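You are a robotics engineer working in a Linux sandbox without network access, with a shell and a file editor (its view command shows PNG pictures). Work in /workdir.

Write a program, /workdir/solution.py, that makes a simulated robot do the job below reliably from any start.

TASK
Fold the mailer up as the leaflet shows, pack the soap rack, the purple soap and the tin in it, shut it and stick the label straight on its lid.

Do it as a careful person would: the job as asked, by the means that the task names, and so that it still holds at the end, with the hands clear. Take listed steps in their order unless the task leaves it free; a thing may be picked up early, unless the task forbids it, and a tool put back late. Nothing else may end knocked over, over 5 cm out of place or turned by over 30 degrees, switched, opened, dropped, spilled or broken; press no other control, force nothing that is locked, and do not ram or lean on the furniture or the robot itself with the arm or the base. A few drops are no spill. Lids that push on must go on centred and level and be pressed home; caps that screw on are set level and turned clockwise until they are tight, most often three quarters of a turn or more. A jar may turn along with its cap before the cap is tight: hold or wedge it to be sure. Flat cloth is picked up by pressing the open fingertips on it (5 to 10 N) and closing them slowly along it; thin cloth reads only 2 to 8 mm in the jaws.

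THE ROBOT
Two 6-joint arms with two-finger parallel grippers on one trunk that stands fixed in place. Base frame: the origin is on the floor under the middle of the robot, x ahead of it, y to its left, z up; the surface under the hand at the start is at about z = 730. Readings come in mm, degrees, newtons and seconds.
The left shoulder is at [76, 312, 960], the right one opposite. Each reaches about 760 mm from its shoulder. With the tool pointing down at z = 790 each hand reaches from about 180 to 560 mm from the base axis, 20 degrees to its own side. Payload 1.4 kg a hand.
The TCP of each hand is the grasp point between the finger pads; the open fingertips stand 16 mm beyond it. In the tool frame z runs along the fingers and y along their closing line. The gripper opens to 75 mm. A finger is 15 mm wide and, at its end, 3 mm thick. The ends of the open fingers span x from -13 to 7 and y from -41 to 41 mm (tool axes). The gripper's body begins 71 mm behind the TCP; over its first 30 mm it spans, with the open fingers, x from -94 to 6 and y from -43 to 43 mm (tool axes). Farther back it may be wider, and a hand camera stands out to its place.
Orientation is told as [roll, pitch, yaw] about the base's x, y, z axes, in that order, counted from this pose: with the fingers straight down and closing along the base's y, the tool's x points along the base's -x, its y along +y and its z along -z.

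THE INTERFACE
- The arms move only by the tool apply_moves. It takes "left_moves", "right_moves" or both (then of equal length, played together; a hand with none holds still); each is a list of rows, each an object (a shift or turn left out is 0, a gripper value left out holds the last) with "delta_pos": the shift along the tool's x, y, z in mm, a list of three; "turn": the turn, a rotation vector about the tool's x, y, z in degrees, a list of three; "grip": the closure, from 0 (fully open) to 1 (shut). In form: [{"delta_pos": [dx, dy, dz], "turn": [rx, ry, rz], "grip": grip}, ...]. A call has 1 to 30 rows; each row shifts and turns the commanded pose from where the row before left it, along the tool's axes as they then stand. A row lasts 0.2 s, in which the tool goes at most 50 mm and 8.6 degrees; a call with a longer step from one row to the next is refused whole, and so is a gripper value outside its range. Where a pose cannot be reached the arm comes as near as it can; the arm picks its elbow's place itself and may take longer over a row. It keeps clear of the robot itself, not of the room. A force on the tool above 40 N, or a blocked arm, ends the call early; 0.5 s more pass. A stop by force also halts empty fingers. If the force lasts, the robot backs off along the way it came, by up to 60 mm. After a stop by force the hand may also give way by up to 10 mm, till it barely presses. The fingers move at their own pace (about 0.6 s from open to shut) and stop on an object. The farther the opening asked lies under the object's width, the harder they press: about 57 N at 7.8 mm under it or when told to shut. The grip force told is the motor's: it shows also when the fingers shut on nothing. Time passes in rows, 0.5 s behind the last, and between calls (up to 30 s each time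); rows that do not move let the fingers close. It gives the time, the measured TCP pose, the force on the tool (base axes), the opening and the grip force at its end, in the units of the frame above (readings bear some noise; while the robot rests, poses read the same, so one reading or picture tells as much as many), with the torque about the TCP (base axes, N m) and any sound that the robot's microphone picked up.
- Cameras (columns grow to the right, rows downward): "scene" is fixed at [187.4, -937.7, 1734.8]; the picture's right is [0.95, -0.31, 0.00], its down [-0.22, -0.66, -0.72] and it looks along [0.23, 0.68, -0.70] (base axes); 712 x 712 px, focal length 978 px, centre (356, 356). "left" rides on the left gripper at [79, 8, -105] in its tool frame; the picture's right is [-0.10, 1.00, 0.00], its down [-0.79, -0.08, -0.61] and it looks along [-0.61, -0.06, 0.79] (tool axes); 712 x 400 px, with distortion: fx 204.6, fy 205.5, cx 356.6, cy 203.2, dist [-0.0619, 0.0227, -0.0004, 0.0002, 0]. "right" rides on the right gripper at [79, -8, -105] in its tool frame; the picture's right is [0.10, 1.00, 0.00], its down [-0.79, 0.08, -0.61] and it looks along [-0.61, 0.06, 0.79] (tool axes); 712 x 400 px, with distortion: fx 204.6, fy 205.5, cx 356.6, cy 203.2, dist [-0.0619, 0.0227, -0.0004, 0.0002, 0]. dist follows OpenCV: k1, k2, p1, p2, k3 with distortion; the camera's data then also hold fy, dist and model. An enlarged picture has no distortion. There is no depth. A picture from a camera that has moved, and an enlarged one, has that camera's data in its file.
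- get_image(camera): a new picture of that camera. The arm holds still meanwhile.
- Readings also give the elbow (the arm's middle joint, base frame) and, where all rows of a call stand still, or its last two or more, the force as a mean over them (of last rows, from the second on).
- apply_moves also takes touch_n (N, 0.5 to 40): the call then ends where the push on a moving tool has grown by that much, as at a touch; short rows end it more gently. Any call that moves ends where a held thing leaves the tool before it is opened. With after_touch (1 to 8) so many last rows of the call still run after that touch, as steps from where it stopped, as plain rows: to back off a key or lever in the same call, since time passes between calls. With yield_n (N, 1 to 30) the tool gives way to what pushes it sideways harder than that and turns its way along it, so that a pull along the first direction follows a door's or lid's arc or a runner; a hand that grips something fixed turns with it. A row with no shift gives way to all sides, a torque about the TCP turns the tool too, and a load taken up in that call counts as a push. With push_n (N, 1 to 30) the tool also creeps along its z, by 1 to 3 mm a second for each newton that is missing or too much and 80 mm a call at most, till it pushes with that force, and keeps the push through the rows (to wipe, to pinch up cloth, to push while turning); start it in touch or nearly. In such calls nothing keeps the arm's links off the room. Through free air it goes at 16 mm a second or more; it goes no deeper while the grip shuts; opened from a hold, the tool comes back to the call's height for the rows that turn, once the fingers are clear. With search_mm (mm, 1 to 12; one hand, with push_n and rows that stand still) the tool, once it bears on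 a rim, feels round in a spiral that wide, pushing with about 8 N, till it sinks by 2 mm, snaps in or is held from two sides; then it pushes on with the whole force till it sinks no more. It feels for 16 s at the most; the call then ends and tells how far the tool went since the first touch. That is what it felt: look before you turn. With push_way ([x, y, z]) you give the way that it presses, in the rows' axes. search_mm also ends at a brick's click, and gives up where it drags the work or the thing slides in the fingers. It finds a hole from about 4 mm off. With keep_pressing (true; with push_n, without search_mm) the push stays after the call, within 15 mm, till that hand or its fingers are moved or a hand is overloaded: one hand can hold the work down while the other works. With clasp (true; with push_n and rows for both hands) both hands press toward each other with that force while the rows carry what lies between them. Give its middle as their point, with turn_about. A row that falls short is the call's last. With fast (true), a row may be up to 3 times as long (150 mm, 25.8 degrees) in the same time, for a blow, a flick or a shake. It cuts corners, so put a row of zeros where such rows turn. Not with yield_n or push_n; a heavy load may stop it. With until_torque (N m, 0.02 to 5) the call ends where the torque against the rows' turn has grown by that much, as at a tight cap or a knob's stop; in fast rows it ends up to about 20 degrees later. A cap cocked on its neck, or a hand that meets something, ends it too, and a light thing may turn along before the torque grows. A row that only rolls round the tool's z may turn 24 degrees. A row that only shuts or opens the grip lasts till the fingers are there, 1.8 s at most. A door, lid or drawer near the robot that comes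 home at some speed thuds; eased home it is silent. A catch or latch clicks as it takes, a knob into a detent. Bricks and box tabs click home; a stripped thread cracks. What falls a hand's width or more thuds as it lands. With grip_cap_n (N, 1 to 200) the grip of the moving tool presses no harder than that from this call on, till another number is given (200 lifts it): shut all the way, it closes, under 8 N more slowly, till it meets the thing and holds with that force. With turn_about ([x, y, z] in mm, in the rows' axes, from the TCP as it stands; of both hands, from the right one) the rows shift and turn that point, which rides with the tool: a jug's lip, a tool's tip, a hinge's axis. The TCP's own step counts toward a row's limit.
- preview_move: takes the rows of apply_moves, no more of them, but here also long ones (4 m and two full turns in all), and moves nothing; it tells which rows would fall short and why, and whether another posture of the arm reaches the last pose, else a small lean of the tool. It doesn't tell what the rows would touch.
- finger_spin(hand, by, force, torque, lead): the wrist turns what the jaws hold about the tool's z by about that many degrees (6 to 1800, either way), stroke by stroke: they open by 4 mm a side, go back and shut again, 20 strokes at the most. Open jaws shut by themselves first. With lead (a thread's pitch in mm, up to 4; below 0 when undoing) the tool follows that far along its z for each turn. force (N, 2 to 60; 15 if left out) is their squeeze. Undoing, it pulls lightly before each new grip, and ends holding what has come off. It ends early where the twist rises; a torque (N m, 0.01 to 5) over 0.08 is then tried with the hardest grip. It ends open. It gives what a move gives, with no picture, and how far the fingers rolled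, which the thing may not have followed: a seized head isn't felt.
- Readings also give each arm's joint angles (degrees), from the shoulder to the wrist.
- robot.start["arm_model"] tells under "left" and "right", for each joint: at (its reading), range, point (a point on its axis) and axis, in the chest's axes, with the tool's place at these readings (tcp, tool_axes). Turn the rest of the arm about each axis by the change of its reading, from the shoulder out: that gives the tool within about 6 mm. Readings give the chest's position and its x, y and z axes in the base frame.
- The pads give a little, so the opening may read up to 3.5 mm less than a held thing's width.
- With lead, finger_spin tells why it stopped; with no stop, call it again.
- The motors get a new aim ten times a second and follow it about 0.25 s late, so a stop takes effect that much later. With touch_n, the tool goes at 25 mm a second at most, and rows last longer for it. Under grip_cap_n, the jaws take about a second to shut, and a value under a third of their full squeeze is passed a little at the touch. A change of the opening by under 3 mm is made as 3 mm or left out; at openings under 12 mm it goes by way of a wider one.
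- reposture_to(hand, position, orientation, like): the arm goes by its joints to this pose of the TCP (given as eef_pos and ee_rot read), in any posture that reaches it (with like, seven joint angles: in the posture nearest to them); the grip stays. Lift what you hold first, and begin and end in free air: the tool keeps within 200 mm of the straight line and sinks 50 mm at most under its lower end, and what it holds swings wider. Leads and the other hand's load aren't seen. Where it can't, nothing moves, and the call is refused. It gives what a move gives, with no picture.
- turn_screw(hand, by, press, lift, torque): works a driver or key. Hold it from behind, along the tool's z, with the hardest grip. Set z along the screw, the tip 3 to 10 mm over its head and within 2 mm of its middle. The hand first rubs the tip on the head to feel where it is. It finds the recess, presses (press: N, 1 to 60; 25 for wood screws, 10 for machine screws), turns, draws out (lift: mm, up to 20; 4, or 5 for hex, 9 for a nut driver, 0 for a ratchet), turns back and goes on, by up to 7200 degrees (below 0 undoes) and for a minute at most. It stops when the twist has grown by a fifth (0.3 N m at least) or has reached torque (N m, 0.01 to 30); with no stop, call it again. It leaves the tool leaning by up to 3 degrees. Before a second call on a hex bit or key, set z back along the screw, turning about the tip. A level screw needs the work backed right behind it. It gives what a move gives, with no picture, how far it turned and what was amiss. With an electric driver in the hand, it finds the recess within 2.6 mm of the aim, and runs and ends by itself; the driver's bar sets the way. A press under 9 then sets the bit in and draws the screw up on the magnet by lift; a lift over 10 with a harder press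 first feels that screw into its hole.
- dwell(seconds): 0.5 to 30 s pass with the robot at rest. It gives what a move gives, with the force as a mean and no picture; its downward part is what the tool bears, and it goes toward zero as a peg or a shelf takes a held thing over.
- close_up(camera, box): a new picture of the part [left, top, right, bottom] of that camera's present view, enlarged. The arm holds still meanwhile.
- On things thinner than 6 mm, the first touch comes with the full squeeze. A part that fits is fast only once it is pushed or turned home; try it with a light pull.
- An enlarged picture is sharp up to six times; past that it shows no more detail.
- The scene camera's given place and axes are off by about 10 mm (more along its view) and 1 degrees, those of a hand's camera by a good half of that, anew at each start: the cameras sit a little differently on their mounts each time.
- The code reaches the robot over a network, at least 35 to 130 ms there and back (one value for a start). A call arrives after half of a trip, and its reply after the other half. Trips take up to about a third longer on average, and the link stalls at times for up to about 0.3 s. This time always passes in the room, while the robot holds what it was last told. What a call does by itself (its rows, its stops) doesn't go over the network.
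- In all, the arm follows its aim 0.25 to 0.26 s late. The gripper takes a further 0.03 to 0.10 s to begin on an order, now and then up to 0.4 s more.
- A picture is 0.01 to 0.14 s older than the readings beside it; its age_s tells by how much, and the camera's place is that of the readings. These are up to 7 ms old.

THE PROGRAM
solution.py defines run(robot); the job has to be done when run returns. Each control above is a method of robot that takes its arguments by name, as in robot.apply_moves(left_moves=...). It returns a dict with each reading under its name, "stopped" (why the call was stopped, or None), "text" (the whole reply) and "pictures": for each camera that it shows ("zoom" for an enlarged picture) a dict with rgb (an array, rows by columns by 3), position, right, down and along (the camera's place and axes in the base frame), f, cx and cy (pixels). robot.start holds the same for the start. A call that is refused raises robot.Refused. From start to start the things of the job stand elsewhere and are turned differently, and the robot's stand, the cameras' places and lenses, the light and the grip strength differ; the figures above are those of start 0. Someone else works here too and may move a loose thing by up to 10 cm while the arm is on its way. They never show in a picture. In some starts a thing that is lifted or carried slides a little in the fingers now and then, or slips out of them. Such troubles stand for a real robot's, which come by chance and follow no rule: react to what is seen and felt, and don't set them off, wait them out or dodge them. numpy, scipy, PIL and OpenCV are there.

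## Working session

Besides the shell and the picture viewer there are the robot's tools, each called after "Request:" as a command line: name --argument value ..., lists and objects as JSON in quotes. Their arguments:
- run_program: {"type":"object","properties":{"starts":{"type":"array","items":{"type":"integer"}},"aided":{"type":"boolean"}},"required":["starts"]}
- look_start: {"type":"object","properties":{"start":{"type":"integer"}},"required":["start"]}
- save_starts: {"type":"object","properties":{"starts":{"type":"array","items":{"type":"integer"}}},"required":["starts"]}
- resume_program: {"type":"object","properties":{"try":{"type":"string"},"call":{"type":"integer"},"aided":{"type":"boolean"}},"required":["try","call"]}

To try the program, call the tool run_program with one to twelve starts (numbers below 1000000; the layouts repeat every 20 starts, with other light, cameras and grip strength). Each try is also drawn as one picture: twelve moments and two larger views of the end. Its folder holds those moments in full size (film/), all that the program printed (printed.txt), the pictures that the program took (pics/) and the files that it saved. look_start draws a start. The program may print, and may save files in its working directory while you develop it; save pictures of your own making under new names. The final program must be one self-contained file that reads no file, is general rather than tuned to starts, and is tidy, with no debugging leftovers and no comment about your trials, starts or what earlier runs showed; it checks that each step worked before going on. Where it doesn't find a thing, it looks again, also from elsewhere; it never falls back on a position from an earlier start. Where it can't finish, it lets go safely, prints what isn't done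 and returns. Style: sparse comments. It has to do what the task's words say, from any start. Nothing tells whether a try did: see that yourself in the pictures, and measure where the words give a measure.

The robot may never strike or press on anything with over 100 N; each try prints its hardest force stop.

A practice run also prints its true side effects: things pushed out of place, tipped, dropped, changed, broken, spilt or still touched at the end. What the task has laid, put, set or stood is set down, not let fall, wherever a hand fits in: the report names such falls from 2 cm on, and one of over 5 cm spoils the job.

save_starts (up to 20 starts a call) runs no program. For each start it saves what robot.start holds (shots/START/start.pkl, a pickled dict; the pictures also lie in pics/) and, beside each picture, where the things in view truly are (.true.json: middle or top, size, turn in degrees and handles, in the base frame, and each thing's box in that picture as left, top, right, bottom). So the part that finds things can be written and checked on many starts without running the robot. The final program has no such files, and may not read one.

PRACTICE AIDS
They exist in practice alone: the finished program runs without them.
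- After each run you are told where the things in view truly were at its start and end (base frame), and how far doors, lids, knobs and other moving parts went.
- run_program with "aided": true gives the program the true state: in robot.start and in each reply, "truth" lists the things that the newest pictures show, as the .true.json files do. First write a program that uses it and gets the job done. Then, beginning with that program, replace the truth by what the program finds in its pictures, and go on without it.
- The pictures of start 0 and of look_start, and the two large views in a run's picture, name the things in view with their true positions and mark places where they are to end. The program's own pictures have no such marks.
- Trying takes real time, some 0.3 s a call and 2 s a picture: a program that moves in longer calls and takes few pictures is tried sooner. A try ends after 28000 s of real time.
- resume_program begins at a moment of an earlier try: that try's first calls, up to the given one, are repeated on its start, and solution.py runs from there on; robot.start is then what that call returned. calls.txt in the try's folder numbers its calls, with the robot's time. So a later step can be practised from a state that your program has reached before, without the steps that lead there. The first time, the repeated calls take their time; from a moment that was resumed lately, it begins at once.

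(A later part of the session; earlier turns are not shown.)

```bash
cd /workdir && cat src/b_vision.py && cat src/z_hook.py
```

```text
# ---------------------------------------------------------------- seeing

class Thing:
    """A shape made of panels. Its tint weighs log red, green and blue so that it stands out from the ground by 1."""

    def __init__(self, panels, tint, spacing):
        self.panels, self.tint, self.spacing = panels, np.array(tint, float), spacing
        rows = []
        for index, panel in enumerate(panels.values()):
            a = np.array(panel.shape, float)
            b = np.roll(a, -1, 0)
            sense = np.sign((a[:, 0] * b[:, 1] - a[:, 1] * b[:, 0]).sum())
            for p, d in zip(a, b - a):
                n = round(np.linalg.norm(d) / spacing)
                rows += [(index, *(p + d * (k + 0.5) / n), panel.thick / 2, *sense * d / np.linalg.norm(d), 0)
                         for k in range(n)]
        rows = np.array(rows)
        self.index, self.rim, self.along = rows[:, 0].astype(int), rows[:, 1:4], rows[:, 4:]


def block(length, width, thick, tint):
    shape = [(x * length / 2, y * width / 2) for x, y in ((1, 1), (-1, 1), (-1, -1), (1, -1))]
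    return Thing({'base': Panel('', (), (), shape, thick)}, tint, 3)


def disc(diameter, thick, tint):
    shape = [rot(0, 0, a)[:2, 0] * diameter / 2 for a in range(0, 360, 9)]
    return Thing({'base': Panel('', (), (), shape, thick)}, tint, 3)


CARD = Thing(MAILER, (2.5, 0, -2.5), 5)


class View:
    """A picture from a hand's camera."""

    def __init__(self, arm, picture):
        u, _, v = np.linalg.svd(np.array([picture[key] for key in ('right', 'down', 'along')]).T)
        self.hand, self.joints = arm.hand, arm.flexed
        self.mount = (picture['position'] - arm.read.p) @ arm.read.R, arm.read.R.T @ u @ v
        self.p, self.R = self.pose(arm.errors)
        self.focal = np.array([picture['f'], picture.get('fy', picture['f'])])
        self.centre = np.array([picture['cx'], picture['cy']]) - 0.5
        self.dist = picture.get('dist', np.zeros(5))
        self.log = np.log(cv2.GaussianBlur(picture['rgb'].astype('f4'), (0, 0), 0.8) + 8)

    def pose(self, errors):
        tcp = forward(self.hand, self.joints + errors[:6])
        return tcp.p + tcp.R @ (self.mount[0] + errors[6:9]), tcp.R @ rot(*errors[9:]) @ self.mount[1]

    def pixels(self, points):
        d = (points - self.p) @ self.R
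        xy = d[..., :2] / np.maximum(d[..., 2:], 1)
        k1, k2, p1, p2, k3 = self.dist
        r = (xy ** 2).sum(-1, keepdims=True)
        xy = xy * (1 + r * (k1 + r * (k2 + r * k3)) + 2 * (xy @ [p2, p1])[..., None]) + r * [p2, p1]
        return self.centre + self.focal * xy

    def sample(self, points, tint):
        uv = self.pixels(points)
        return map_coordinates(self.log @ np.float32(tint), [uv[..., 1], uv[..., 0]], order=1, cval=np.nan)


def stacked(thing, state, index):
    R, p = zip(*frames(state, thing.panels).values())
    return np.array(R)[index], np.array(p)[index]


def turned(R, vectors):
    return np.einsum('nij,nj->ni', R, vectors)


def unit(vectors):
    return vectors / np.linalg.norm(vectors, axis=-1, keepdims=True)


class Outline:
    """The points of a thing's contour that a view should show."""

    def __init__(self, view, thing, state):
        self.view, self.thing = view, thing
        R, p = stacked(thing, state, thing.index)
        along = turned(R, thing.along)
        ray = p + turned(R, thing.rim * [1, 1, 0]) - view.p
        across = np.cross(along, unit(ray))
        length = np.linalg.norm(across, axis=1)
        out = unit(across) * np.sign((across * np.cross(along, R[:, :, 2])).sum(1))[:, None]
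        local = thing.rim.copy()
        local[:, 2] *= np.sign((out * R[:, :, 2]).sum(1))
        points = p + turned(R, local)
        ray = points + 3 * out - view.p
        first = np.full(len(ray), np.inf)
        for (Rk, pk), panel in zip(frames(state, thing.panels).values(), thing.panels.values()):
            o, d = (view.p - pk) @ Rk, ray @ Rk
            t = -o[2] / d[:, 2]
            hit = inside(o[:2] + t[:, None] * d[:, :2], panel.shape) & (t > 0)
            first[hit] = np.minimum(first, t)[hit]
        uv = view.pixels(points)
        keep = ((first - 1) * np.linalg.norm(ray, axis=1) > 9) & (length > 0.2)
        keep &= ((uv > 4) & (uv < np.array(view.log.shape[1::-1]) - 5)).all(1)
        self.index, self.local, self.points = thing.index[keep], local[keep], points[keep]
        self.along, self.out, self.length, self.free = along[keep], out[keep], length[keep], np.isinf(first)[keep]

    def edges(self, reach):
        """Offset and strength of the likeliest edge near each point: of colour, or of shade over the thing itself."""
        pixel = np.linalg.norm(self.points - self.view.p, axis=1) / self.view.focal[0]
        n = int(2 * reach / np.median(pixel)) + 6
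        offsets = np.arange(-n, n + 1) / 2 * pixel[:, None]
        points = self.points[:, None] + offsets[..., None] * self.out[:, None]
        colour, shade = (self.view.sample(points, tint) for tint in (self.thing.tint, (1.2, 1.2, 1.2)))
        colour, shade = colour[:, :-6] - colour[:, 6:], np.abs(shade[:, :-6] - shade[:, 6:])
        step = np.nan_to_num(np.where(self.free[:, None], colour, shade))
        peaks = np.minimum(step[:, 1:-1], 1) * (step[:, 1:-1] >= np.maximum(step[:, :-2], step[:, 2:]))
        best = np.argmax(peaks * (1 - 0.5 * np.abs(np.arange(4 - n, n - 3)) / n), axis=1)
        rows = np.arange(len(best))
        return offsets[rows, best + 4], peaks[rows, best]


def support(view, thing, state, reach=1.0):
    """How much of the expected contour the picture shows, and how much is expected (mm)."""
    outline = Outline(view, thing, state)
    if not len(outline.points):
        return 0.0, 1.0
    found = np.clip(outline.edges(reach)[1] * 2, 0, 1)
    return thing.spacing * found @ outline.length, thing.spacing * outline.length.sum()


def candidates(view, thing, state, span, turn, step, count):
    """The best distinct places on a grid round the given one."""
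    outline = Outline(view, thing, state)
    centre = placing(state)[1]
    pairs = np.array([outline.points + s * step * outline.out - centre for s in (-1, 1)])[:, outline.free][:, ::2]
    if not pairs.size:
        return [state]
    grid = np.arange(-span, span + 1, step)
    places = centre + [(x, y, 0) for x in grid for y in grid]
    angles = np.linspace(-turn, turn, 1 + int(2 * np.radians(turn) * np.abs(pairs[..., :2]).max() / step / 1.5))
    scores = np.zeros((len(angles), len(places)))
    for score, angle in zip(scores, angles):
        inner, outer = view.sample((pairs @ rot(0, 0, angle).T)[:, None] + places[:, None], thing.tint)
        score += np.clip(np.nan_to_num(inner - outer), -1, 1).sum(1)
    found = []
    for _ in range(count):
        i, j = np.unravel_index(scores.argmax(), scores.shape)
        found.append({**state, 'x': places[j, 0], 'y': places[j, 1], 'yaw': state['yaw'] + angles[i]})
        scores[:, np.linalg.norm(places - places[j], axis=1) < 30] = -np.inf
    return found


def search(view, thing, state, span, turn, step):
    return candidates(view, thing, state, span, turn, step, 1)[0]


def scan(view, thing, state, key, span):
    """The best angle of one crease."""
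    def merit(change):
        found, expected = support(view, thing, {**state, key: state.get(key, 0) + change}, 2)
        return found - 0.4 * expected - 10 * (change / span) ** 2

    return {**state, key: state.get(key, 0) + max(np.arange(-span, span + 1, 3), key=merit)}


def refine(view, thing, state, spread, reaches=(8, 5, 3, 2, 1.5)):
    """Fits the keys of `spread`, which tells how far each may be off, to the picture's edges."""
    keys, sigma = list(spread), np.array(list(spread.values()), float)
    x = x0 = np.array([state.get(key, 0) for key in keys], float)
    for reach in reaches:
        outline = Outline(view, thing, {**state, **dict(zip(keys, x))})
        if len(outline.points) < 8:
            break
        offset, strength = outline.edges(reach)
        normals = unit(np.cross(outline.along, outline.points + offset[:, None] * outline.out - view.p))
        weight = np.clip(2 * strength - 0.3, 0, 1) * np.sqrt(outline.length)

        def misses(values):
            R, p = stacked(thing, {**state, **dict(zip(keys, values))}, outline.index)
            return ((p + turned(R, outline.local) - view.p) * normals).sum(1)

        for _ in range(3):
            r = misses(x)
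            w = weight / np.hypot(1, 3 * r / reach)
            J = np.array([misses(x + 0.01 * e) - r for e in np.eye(len(x))]).T * 100 * w[:, None]
            x = x - np.linalg.solve(J.T @ J + np.diag(9 / sigma ** 2), J.T @ (w * r) + 9 * (x - x0) / sigma ** 2)
    return {**state, **dict(zip(keys, x))}


def quality(view, thing, state):
    found, expected = support(view, thing, state)
    return found / expected


def lid_ajar(view, state):
    """The lid's angle, if the flap's crease shows where a shut lid would be an even face."""
    angles = np.arange(46, 88)
    lids = [frames({**state, 'lid': angle})['lid'] for angle in angles]
    points = np.array([[on(lid, 203, y, -1.4) for y in np.r_[-60:-19:4, 20:61:4]] for lid in lids])
    shade = view.sample(points, (1 / 3,) * 3)
    steps = np.abs(np.median(np.nan_to_num(shade[2:] - shade[:-2]), axis=1))
    return angles[steps.argmax() + 1] if steps.max() > 0.15 else None


def calibrate(sightings, blank):
    """Each arm's errors and the blank's place, from views and the blank's pose as each one shows it."""
    seen = []
    for view, state in sightings:
        R, p = placing(state)
        seen.append((view, (view.p - p) @ R, R.T @ view.R))
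    sigma = np.tile([1.6] * 6 + [4] * 3 + [0.4] * 3, 2)

    def unpack(x):
        return dict(zip(SIDE, x[:24].reshape(2, 12))), {**blank, **dict(zip(('x', 'y', 'yaw'), x[24:]))}

    def misses(x):
        errors, state = unpack(x)
        R, p = placing(state)
        out = [x[:24] / sigma]
        for view, where, axes in seen:
            pc, Rc = view.pose(errors[view.hand])
            out += [(pc - p - R @ where) / 1.2, rotvec(Rc @ (R @ axes).T) / 0.25]
        return np.concatenate(out)

    fit = least_squares(misses, np.r_[np.zeros(24), blank['x'], blank['y'], blank['yaw']], loss='soft_l1', f_scale=2.5)
    return *unpack(fit.x), np.sqrt(np.mean(fit.fun[24:] ** 2))


def table_edge(view, beyond):
    """Place and heading of the table's near edge, from the line where its wooden trim meets the top."""
    y = np.arange(-300, 200, 5.0)

    def contrast(line):
        points = np.c_[line[0] - y * np.tan(np.radians(line[1])), y, np.full(len(y), TABLE)]
        inner, outer = (view.sample(points + [dx, 0, 0], CARD.tint) for dx in (-2, 2))
        return np.clip(np.nan_to_num(inner - outer), -2, 2).mean()

    x, heading = max(((x, a) for x in np.arange(beyond - 250, beyond) for a in np.arange(-6, 6.1, 0.5)), key=contrast)
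    return x - TRIM, heading


# ================================================================ dev hook
import pickle, base64, copy, time, sys
np.set_printoptions(suppress=True, linewidth=200, precision=1)
TN = {'front wall': 'front', 'back wall': 'back', 'lid': 'lid', 'tuck flap': 'flap'}
TN.update({f'{a} {b}': f'{a} {c}' for a in SIDE for b, c in (('front ear', 'front ear'), ('back ear', 'back ear'), ('outer wall', 'outer'), ('wall top', 'top'), ('inner wall', 'inner'), ('lid wing', 'wing'))})
ab = lambda n: {'lid': 'L', 'flap': 'TF', 'front': 'FW', 'back': 'BW'}.get(n) or ''.join(w[0] for w in n.split()).upper()
TRACE = ()
def upd(a, rep): a.update(rep); return a
def rel(x, t):
    if 'x' not in t: return x['centre']
    return '%s y%.0f t%.0f' % (((np.array(x['centre']) - [t['x'], t['y'], TABLE]) @ rot(0, 0, t['yaw'])).round(), (x['yaw'] - t['yaw'] + 45) % 90 - 45, x['tilt'])
class Spy:
    i = -1
    def __init__(s, r, n): s.Refused = r.Refused; s.r, s.start, s.n, s.T, s.clock, s.maxf = r, r.start, n, {}, r.start['clock'], 0; s.see(r.start)
    def see(s, rep):
        s.T.update({x['name']: {**x, 'n': s.n} for x in rep.get('truth', [])}); s.clock = rep.get('clock', s.clock)
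    def __getattr__(s, k):
        def f(**a):
            a_keys = list(a); s.n += 1; rep = getattr(s.r, k)(**a); s.see(rep)
            if rep.get('stopped'): print('  [%d] STOP' % s.n, rep['stopped'][:70])
            for l in rep['text'].split('\n'):
                if 'heard' in l: print('  [%d]' % s.n, l[:60])
                if 'out of reach' in l: print('  [%d]' % s.n, l[:25], l[-110:])
            if k == 'reposture_to': print('  [%d] anchor' % s.n, a['hand'])
            if k == 'apply_moves' and hasattr(s, 'J'):
                t = s.true(); f = sys._getframe(1)
                while f.f_code.co_name in ('play', 'go', 'move', 'swing', 'travel', 'rest'): f = f.f_back
                def armtxt(h):
                    A = upd(s.J.arms[h], rep); P = A.pose; B = placing(s.J.box)
                    return '%s@%s e%s w%.1f f%s' % (h[0], ((P.tip - B[1]) @ B[0]).round().astype(int), ((P.p - A.goal.p) @ B[0]).round().astype(int), rep[h + '_width'], np.round(rep[h + '_ft_force']).astype(int))
                line = ' '.join(['%d.%d %s:%d' % (s.i, s.n, f.f_code.co_name[:7], f.f_lineno), '%.0f,%.0f,%.0f t%.0f' % (t['x'], t['y'], t['yaw'], t['tilt']) if 'x' in t else '',
                    *['%s%.0f' % (ab(k), v) for k, v in sorted(t.items()) if k in MAILER and abs(v) > 4 and abs(v - 90) > 2 or k == "lid"], *[armtxt(h) for h in SIDE if h + '_moves' in a_keys],
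                    *['%s%s' % (n[:3], rel(x, t)) for n, x in s.T.items() if x['n'] == s.n and (n == 'label' and s.i >= 30 or 25 <= s.i <= 27 and n == list(GOODS)[s.i - 25])],
                    'CLICK' * ('click' in rep['text']), 'STOP' * bool(rep.get('stopped'))])
                open('trace.txt', 'a').write(' '.join(line.split()).replace('[ ', '[') + '\n')
                if s.i in TRACE: print('  ', ' '.join(line.split()))
            return rep
        return f
    def true(s):
        d = {TN[k[7:]]: x['now'] for k, x in s.T.items() if k[7:] in TN and 'now' in x and x['n'] == s.n}
        m = s.T.get('mailer')
        if m and m['n'] == s.n: d.update(x=m['centre'][0], y=m['centre'][1], yaw=(m['yaw'] + 90 + 90) % 180 - 90, tilt=m['tilt'])
        return d
LOG = []
def light(v):
    v = copy.copy(v); v.log = None; return v.__dict__
class Dev(Job):
    def view(s, hand, thing=None, state=None, *k):
        v = super().view(hand, thing, state, *k); v.n = s.robot.n; v.true = s.robot.true(); v.T = {k: x for k, x in s.robot.T.items() if 'mailer' not in k}
        if not LOG or LOG[-1]['n'] != v.n: LOG.append({'n': v.n, 'view': light(v), 'step': s.step, 'by': sys._getframe(1).f_code.co_name, 'box': dict(s.box), 'state': state})
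        return v
    def measure(s, view, state, creases):
        out = super().measure(view, state, creases); LOG[-1].update(prior=dict(state), creases=creases, out=out); t = view.true; b = out[0]
        print('  [%d] q%.2f' % (view.n, out[1]), *(['d%+.0f,%+.0f,%+.1f' % tuple(b[k] - t[k] for k in ('x', 'y', 'yaw'))] if 'x' in t else []),
              *['%s%.0f/%s' % (ab(k), b.get(k, 0), '%.0f' % t[k] if k in t else '?') for k in {**LOOSE, **creases} if k in creases or abs(b.get(k, 0) - t.get(k, b.get(k, 0))) > 3])
        return out
    def find(s, hand, thing, *a):
        st = super().find(hand, thing, *a); t = s.robot.T.get('label' if thing is LABEL else [k for k in GOODS if GOODS[k][0] is thing][0])
        print('  found', st and np.array([st[k] for k in ('x', 'y', 'z', 'yaw')]), t and (t['centre'], t['yaw'] + 90)); return st
    def bring_label(s):
        super().bring_label(); l = s.label; print('  in hand', rel({'centre': [l[k] for k in 'xyz'], 'yaw': l['yaw'], 'tilt': l['pitch']}, s.box), 'true', 'label' in s.robot.T and rel(s.robot.T['label'], s.robot.true())); return l
    def sweep(s, *a):
        r = super().sweep(*a); print('  swept', a[1], round(r), s.robot.true().get(a[1])); return r
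def snapshot(J):
    d = {k: v for k, v in J.__dict__.items() if k not in ('robot', 'arms', 'cameras', 'plan')}
    plain = lambda v: ('Aim', tuple(v)) if isinstance(v, Aim) else v
    return {'job': {k: plain(v) for k, v in d.items()}, 'arms': {h: {k: plain(v) for k, v in a.__dict__.items()} for h, a in J.arms.items()},
            'cams': {h: light(v) for h, v in getattr(J, 'cameras', {}).items()}, 'n': J.robot.n}
def restore(J, d):
    full = lambda v: Aim(*v[1]) if isinstance(v, tuple) and len(v) == 2 and isinstance(v[0], str) and v[0] == 'Aim' else v
    J.__dict__.update({k: full(v) for k, v in d['job'].items()}); J.cameras = {}
    for h, a in d['arms'].items(): J.arms[h].__dict__.update({k: full(v) for k, v in a.items()})
    for h, v in d['cams'].items(): J.cameras[h] = View.__new__(View); J.cameras[h].__dict__.update(v)
    J.robot.n = d['n']
def run(robot):
    J = Dev(Spy(robot, 0)); first = 0; SNAP = {}
    global LAST
    if RESUME and robot.start['clock'] > 0:
        first, LAST, d = min(pickle.loads(base64.b64decode(RESUME)), key=lambda r: sum(np.linalg.norm(r[2]['arms'][h]['read'][1][0] - robot.start[h + '_eef_pos']) for h in SIDE)); restore(J, d)
    plan = J.plan()
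    def wrap(i, name, f):
        def g():
            J.step = name; J.robot.i = i; J.robot.J = J; SNAP[i] = SNAP.get(i) or copy.deepcopy(snapshot(J))
            if i >= LAST: raise SystemExit('last')
            try: f()
            except (Setback, Unfinished) as e: print('  !!', type(e).__name__, e); raise
            finally:
                t = J.robot.true()
                print('%d [%d] %.0fs %s:' % (i, J.robot.n, J.robot.clock, name[-22:]), '%.0f,%.0f,%.0f t%.0f' % (t['x'], t['y'], t['yaw'], t['tilt']) if 'x' in t else '', *['%s%.0f' % (ab(k), v) for k, v in t.items() if k in MAILER and abs(v) > 4 and abs(v - 90) > 3])
                pickle.dump((LOG, SNAP), open('log.pkl', 'wb'))
        return g
    J.plan = lambda: [(p[0], wrap(i, *p[:2]), *p[2:]) for i, p in enumerate(plan)]
    try:
        if RETRY: J.work(first)
        else:
            for p in J.plan()[first:]: p[1]()
    except (SystemExit, Setback, Unfinished) as e: print('END', e)
    pickle.dump((LOG, SNAP), open('log.pkl', 'wb'))
```

```bash
cd /workdir; ls runs | tail -12; ls dev
```

```text
076_start0
076_start12
076_start3
076_start7
077_start10
077_start12
077_start13
077_start15
077_start2
077_start3
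077_start7
077_start9
base.py
box.py
c1.py
c2.py
cal.pkl
col.py
com.py
e1.py
e10.py
e11.py
e12.py
e13.py
e14.py
e15.py
e16.py
e17.py
e18.py
e19.py
e2.py
e20.py
e21.py
e22.py
e23.py
e24.py
e25.py
e26.py
e27.py
e28.py
e29.py
e3.py
e30.py
e31.py
e32.py
e33.py
e34.py
e35.py
e36.py
e37.py
e38.py
e39.py
e4.py
e40.py
e41.py
e42.py
e43.py
e44.py
e45.py
e5.py
e6.py
e7.py
e8.py
e9.py
eng.py
fake.py
geo.py
kin.py
ld.py
lv.py
mont.py
opt2.py
poses.npy
q1.py
q10.py
q11.py
q2.py
q3.py
q4.py
q5.py
q6.py
q7.py
q8.py
q9.py
rect.py
seq.py
t.py
t2.py
t3.py
t4.py
v1.py
vis0.py
```

```bash
cd /workdir && grep -E '^(28|29)\.' runs/077_start10/trace.txt | cut -c1-170
```

```text
28.447 shut:1192 399,45,-14 t0 TF81 LI86 LT94 L-36 RW95 l@[119 113 194] e[2 3 0] w72.0 f[-10 0 -2]
28.448 shut:1194 399,45,-14 t0 TF81 LI86 LT94 L-36 RT95 RW95 l@[115 0 193] e[1 0 0] w72.0 f[10 -2 0]
28.449 shut:1198 399,45,-14 t0 TF96 LI86 LT94 L-34 RT95 RW95 l@[99 1 177] e[1 1 -4] w72.0 f[9 -1 2]
28.450 shut:1198 399,45,-14 t0 TF109 LI86 LT94 L-19 RT95 RW95 l@[73 2 161] e[3 2 -4] w72.0 f[-6 1 1]
28.451 shut:1198 399,45,-14 t0 TF130 LI86 LT94 L-16 RT95 RW95 l@[59 5 136] e[-3 5 -10] w72.0 f[-10 1 1]
28.452 shut:1198 399,45,-14 t0 TF130 LI86 LT94 L-18 RT95 RW95 l@[48 3 139] e[-1 2 -7] w47.0 f[9 -1 0]
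28.453 shut:1198 399,45,-14 t0 TF123 LI86 LT94 L-3 RT95 RW95 l@[27 2 137] e[2 2 -2] w43.2 f[8 -2 1]
28.454 shut:1198 399,45,-14 t0 TF121 LI86 LT94 L10 RT95 RW95 l@[13 1 129] e[3 1 2] w43.2 f[7 0 0]
28.455 shut:1198 398,45,-14 t0 TF121 LI86 LT94 L27 RT95 RW95 l@[-1 1 115] e[0 1 3] w43.7 f[7 0 1]
28.456 shut:1198 397,45,-14 t0 TF125 LI86 LT94 L36 RT95 RW95 l@[-6 0 105] e[-2 0 5] w42.7 f[5 1 1]
28.457 shut:1198 397,45,-14 t0 TF130 LI86 LT94 L45 RW95 l@[-7 0 96] e[-1 0 3] w40.1 f[4 1 2]
28.458 shut:1198 397,45,-14 t0 TF132 LI86 LT94 L51 RW95 l@[-7 0 89] e[0 0 4] w40.6 f[3 2 3]
28.459 shut:1201 397,45,-14 t0 TF136 LI86 LT94 L53 RW95 l@[-5 -1 84] e[6 -1 4] w40.8 f[-3 3 7]
28.460 shut:1201 398,45,-14 t0 TF136 LI86 LT94 L54 RW95 l@[-4 -2 84] e[10 -2 7] w40.8 f[-4 2 8]
28.461 shut:1201 398,45,-14 t0 TF124 LI86 LT94 L54 RW95 l@[-8 -2 83] e[14 -2 5] w52.3 f[-2 0 6]
28.462 shut:1201 386,47,-13 t0 TF110 LI86 LT94 L58 RW95 l@[-26 -1 80] e[7 -1 4] w66.5 f[6 -2 4]
28.463 shut:1201 383,48,-13 t0 TF105 LI86 LT94 L71 RW95 l@[-32 -1 74] e[3 -1 3] w66.2 f[2 0 12]
28.464 shut:1201 383,48,-13 t0 TF105 LI86 LT94 L71 RW95 l@[-33 -1 73] e[4 -1 7] w66.2 f[4 3 18]
28.466 shut:1203 382,48,-12 t0 TF111 LI86 LT94 L53 RT95 RW95 l@[-34 -1 150] e[3 -1 3] w66.2 f[0 0 -4]
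28.467 look:774 382,48,-12 t0 TF111 LI86 LT94 L53 l@[-29 91 227] e[1 1 2] w0.0 f[-1 0 -4]
29.469 press_l:1216 382,48,-12 t0 TF111 LI86 LT94 L53 RT95 RW95 l@[-26 1 147] e[0 1 0] w0.0 f[0 1 1]
29.470 press_l:1217 393,44,-13 t0 TF105 LI86 LT94 L69 RT95 RW95 l@[-27 -1 101] e[-1 -1 2] w0.0 f[1 1 4]
29.471 press_l:1217 394,44,-13 t0 TF105 LI86 LT94 L70 RT95 RW95 l@[-27 0 100] e[-1 0 1] w0.0 f[3 -1 3]
29.472 press_l:1217 394,44,-13 t0 TF104 LI86 LT94 L71 RT95 RW95 l@[-27 0 98] e[-1 0 0] w0.0 f[5 -1 1]
29.473 press_l:1219 399,42,-13 t0 TF95 LI86 LT94 L84 RT95 RW95 l@[-24 1 78] e[1 1 1] w0.0 f[0 0 5]
29.474 press_l:1219 399,42,-13 t0 LI86 LT94 L89 RT95 RW95 l@[-25 2 71] e[0 2 -4] w0.0 f[-1 0 4]
29.475 press_l:1219 399,42,-13 t0 LI86 LT94 L89 RT95 RW95 l@[-26 2 70] e[0 2 -4] w0.0 f[-1 0 5]
29.476 press_l:1219 399,42,-13 t0 LI86 LT94 L89 RT95 RW95 l@[-26 2 70] e[0 2 -2] w0.0 f[2 0 10]
29.477 press_l:1219 399,42,-13 t0 LI86 LT94 L89 RT95 RW95 l@[-27 2 69] e[-1 2 -1] w0.0 f[0 0 13]
29.479 press_l:1221 402,42,-13 t0 TF101 LI86 LT94 L77 RT95 RW95 l@[-24 -1 145] e[2 -1 0] w0.0 f[0 1 -4]
29.480 look:774 402,42,-13 t0 TF101 LI86 LT94 L77 l@[-27 89 226] e[3 -1 1] w0.0 f[-1 -2 -2]
29.482 withdra:1355 402,42,-13 t0 TF101 LI86 LT94 L77 l@[-51 88 226] e[0 -1 0] w16.1 f[-2 1 -3]
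29.483 withdra:1357 402,42,-13 t0 TF101 LI86 LT94 L77 l@[-64 90 269] e[3 1 0] w16.1 f[0 0 -4]
29.484 withdra:1359 402,42,-13 t0 TF101 LI86 LT94 L77 l@[-64 90 269] e[3 2 0] w16.1 f[1 1 -4]
29.485 withdra:1360 402,42,-13 t0 TF101 LI86 LT94 RT95 l@[-171 255 220] e[-2 1 0] w0.0 f[3 -1 3]
29.486 withdra:1355 402,42,-13 t0 TF101 LI86 LT94 RT95 r@[1 -386 224] e[0 0 0] w16.1 f[-1 0 -2]
29.487 withdra:1357 402,42,-13 t0 TF101 LI86 LT94 L77 r@[1 -385 268] e[0 1 0] w16.1 f[-5 -1 -4]
29.488 withdra:1359 402,42,-13 t0 TF101 LI86 LT94 L77 r@[0 -384 269] e[0 1 0] w16.1 f[-5 0 -4]
29.489 withdra:1360 402,42,-13 t0 TF101 LI86 LT94 RT95 r@[-5 -385 219] e[0 0 -1] w0.0 f[6 -1 2]
29.490 press_l:1216 402,42,-13 t0 TF101 LI86 LT94 L77 RT95 RW95 l@[-20 0 160] e[3 0 1] w0.0 f[-7 4 -1]
29.491 press_l:1217 402,42,-13 t0 TF101 LI86 LT94 L77 RT95 RW95 l@[-23 0 110] e[1 0 -1] w0.0 f[1 0 2]
29.492 press_l:1219 402,42,-13 t0 TF101 LI86 LT94 L77 RT95 RW95 l@[-21 -1 90] e[3 -1 1] w0.0 f[0 1 2]
29.493 press_l:1219 402,42,-13 t0 TF98 LI86 LT94 L81 RT95 RW95 l@[-24 1 82] e[0 1 -3] w0.0 f[0 -1 4]
29.494 press_l:1219 402,42,-13 t0 LI86 LT94 L88 RW95 l@[-26 2 74] e[0 2 -6] w0.0 f[0 -1 4]
29.495 press_l:1219 401,42,-13 t0 LI86 LT94 L92 RW95 l@[-27 3 68] e[-1 3 -7] w0.0 f[0 0 4]
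29.496 press_l:1219 401,42,-13 t0 LI86 LT94 L92 RW95 l@[-27 4 68] e[-1 3 -3] w0.0 f[1 0 12]
29.498 press_l:1221 402,42,-13 t0 TF101 LI86 LT94 L77 RT95 RW95 l@[-23 0 145] e[3 0 0] w0.0 f[0 0 -3]
29.499 look:774 402,42,-13 t0 TF101 LI86 LT94 L77 l@[-29 91 224] e[1 1 -1] w0.0 f[4 -3 2]
29.501 withdra:1355 402,42,-13 t0 TF101 LI86 LT94 L77 l@[-28 90 224] e[0 0 0] w16.1 f[-2 1 -2]
29.502 withdra:1357 402,42,-13 t0 TF101 LI86 LT94 L77 l@[-42 90 267] e[3 0 1] w16.1 f[1 1 -4]
29.503 withdra:1359 402,42,-13 t0 TF101 LI86 LT94 L77 l@[-43 90 267] e[2 0 1] w16.1 f[0 1 -4]
29.504 withdra:1360 402,42,-13 t0 TF101 LI86 LT94 RT95 l@[-166 254 222] e[2 -1 2] w0.0 f[6 -1 2]
29.505 withdra:1355 402,42,-13 t0 TF101 LI86 LT94 RT95 r@[-4 -386 219] e[-1 -1 0] w16.1 f[-1 0 -1]
29.506 withdra:1357 402,42,-13 t0 TF101 LI86 LT94 L77 r@[-3 -385 264] e[0 0 0] w16.1 f[-4 0 -4]
29.507 withdra:1359 402,42,-13 t0 TF101 LI86 LT94 L77 r@[-4 -385 264] e[0 0 0] w16.1 f[-5 0 -4]
29.508 withdra:1360 402,42,-13 t0 TF101 LI86 LT94 RT95 r@[-5 -385 220] e[0 0 0] w0.0 f[6 0 2]
29.509 press_l:1216 402,42,-13 t0 TF101 LI86 LT94 L77 RT95 RW95 l@[-23 1 159] e[1 1 1] w0.0 f[-6 3 -1]
29.510 press_l:1217 402,42,-13 t0 TF101 LI86 LT94 L77 RT95 RW95 l@[-25 2 108] e[-1 2 -2] w0.0 f[2 0 2]
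29.511 press_l:1217 402,42,-13 t0 TF101 LI86 LT94 L77 RT95 RW95 l@[-20 0 111] e[4 0 1] w0.0 f[-2 1 -3]
29.512 press_l:1217 402,42,-13 t0 TF101 LI86 LT94 L77 RT95 RW95 l@[-25 1 111] e[-1 1 1] w0.0 f[6 -2 0]
29.513 press_l:1219 402,42,-13 t0 TF101 LI86 LT94 L77 RT95 RW95 l@[-23 0 88] e[1 0 0] w0.0 f[0 1 3]
29.514 press_l:1219 402,42,-13 t0 TF97 LI86 LT94 L82 RT95 RW95 l@[-24 0 81] e[1 0 -3] w0.0 f[0 1 4]
29.515 press_l:1219 401,42,-13 t0 TF93 LI86 LT94 L87 RW95 l@[-25 2 74] e[0 2 -5] w0.0 f[1 -1 4]
29.516 press_l:1219 401,42,-13 t0 LI86 LT94 L92 RW95 l@[-26 3 68] e[0 3 -7] w0.0 f[1 -2 5]
29.517 press_l:1219 401,42,-13 t0 LI86 LT94 L92 RW95 l@[-26 4 67] e[0 3 -3] w0.0 f[2 0 13]
29.519 press_l:1221 401,42,-13 t0 TF101 LI86 LT94 L77 RT95 RW95 l@[-24 1 146] e[2 1 1] w0.0 f[0 0 -3]
29.520 look:774 401,42,-13 t0 TF101 LI86 LT94 L77 l@[-27 90 227] e[3 0 2] w0.0 f[5 -3 3]
29.522 withdra:1355 401,42,-13 t0 TF101 LI86 LT94 L77 l@[-26 90 226] e[0 1 -1] w16.1 f[-4 2 -4]
29.523 withdra:1357 401,42,-13 t0 TF101 LI86 LT94 L77 l@[-41 91 268] e[2 1 -1] w16.1 f[0 0 -4]
29.524 withdra:1359 401,42,-13 t0 TF101 LI86 LT94 L77 l@[-42 91 268] e[2 1 0] w16.1 f[1 1 -3]
29.525 withdra:1360 401,42,-13 t0 TF101 LI86 LT94 RT95 l@[-167 254 222] e[1 0 2] w0.0 f[5 0 2]
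29.526 withdra:1355 401,42,-13 t0 TF101 LI86 LT94 RT95 r@[-4 -386 218] e[0 0 0] w16.1 f[0 0 0]
29.527 withdra:1357 401,42,-13 t0 TF101 LI86 LT94 L77 r@[-3 -386 262] e[1 0 -1] w16.1 f[-5 0 -4]
29.528 withdra:1359 401,42,-13 t0 TF101 LI86 LT94 L77 r@[-4 -386 263] e[0 0 -1] w16.1 f[-4 1 -4]
29.529 withdra:1360 401,42,-13 t0 TF101 LI86 LT94 RT95 r@[-5 -386 220] e[-1 0 0] w0.0 f[1 0 3]
29.530 press_l:1216 401,42,-13 t0 TF101 LI86 LT94 L77 RT95 RW95 l@[-24 -1 159] e[0 -1 1] w0.0 f[-7 3 -1]
29.531 press_l:1217 401,42,-13 t0 TF101 LI86 LT94 L77 RT95 RW95 l@[-27 0 109] e[-2 0 -1] w0.0 f[0 0 3]
29.532 press_l:1217 401,42,-13 t0 TF101 LI86 LT94 L77 RT95 RW95 l@[-24 0 109] e[0 0 0] w0.0 f[-3 0 0]
29.533 press_l:1219 401,42,-13 t0 TF101 LI86 LT94 L77 RT95 RW95 l@[-21 -1 90] e[3 -1 2] w0.0 f[1 0 4]
29.534 press_l:1219 401,43,-13 t0 TF98 LI86 LT94 L80 RT95 RW95 l@[-23 0 82] e[2 0 -1] w0.0 f[0 0 5]
29.535 press_l:1219 401,42,-13 t0 TF92 LI86 LT94 L87 RW95 l@[-24 1 74] e[1 1 -5] w0.0 f[1 -1 4]
29.536 press_l:1219 401,43,-13 t0 LI86 LT94 L92 RW95 l@[-25 3 68] e[0 3 -7] w0.0 f[1 -1 6]
29.537 press_l:1219 401,43,-13 t0 LI86 LT94 L92 RW95 l@[-26 3 68] e[0 3 -3] w0.0 f[1 -1 10]
29.539 press_l:1221 401,43,-13 t0 LI86 LT94 L91 RT95 RW95 l@[-24 -1 146] e[2 -1 0] w0.0 f[0 0 -3]
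29.540 look:774 401,43,-13 t0 LI86 LT94 L91 l@[-27 90 226] e[3 0 1] w0.0 f[5 -4 3]
```

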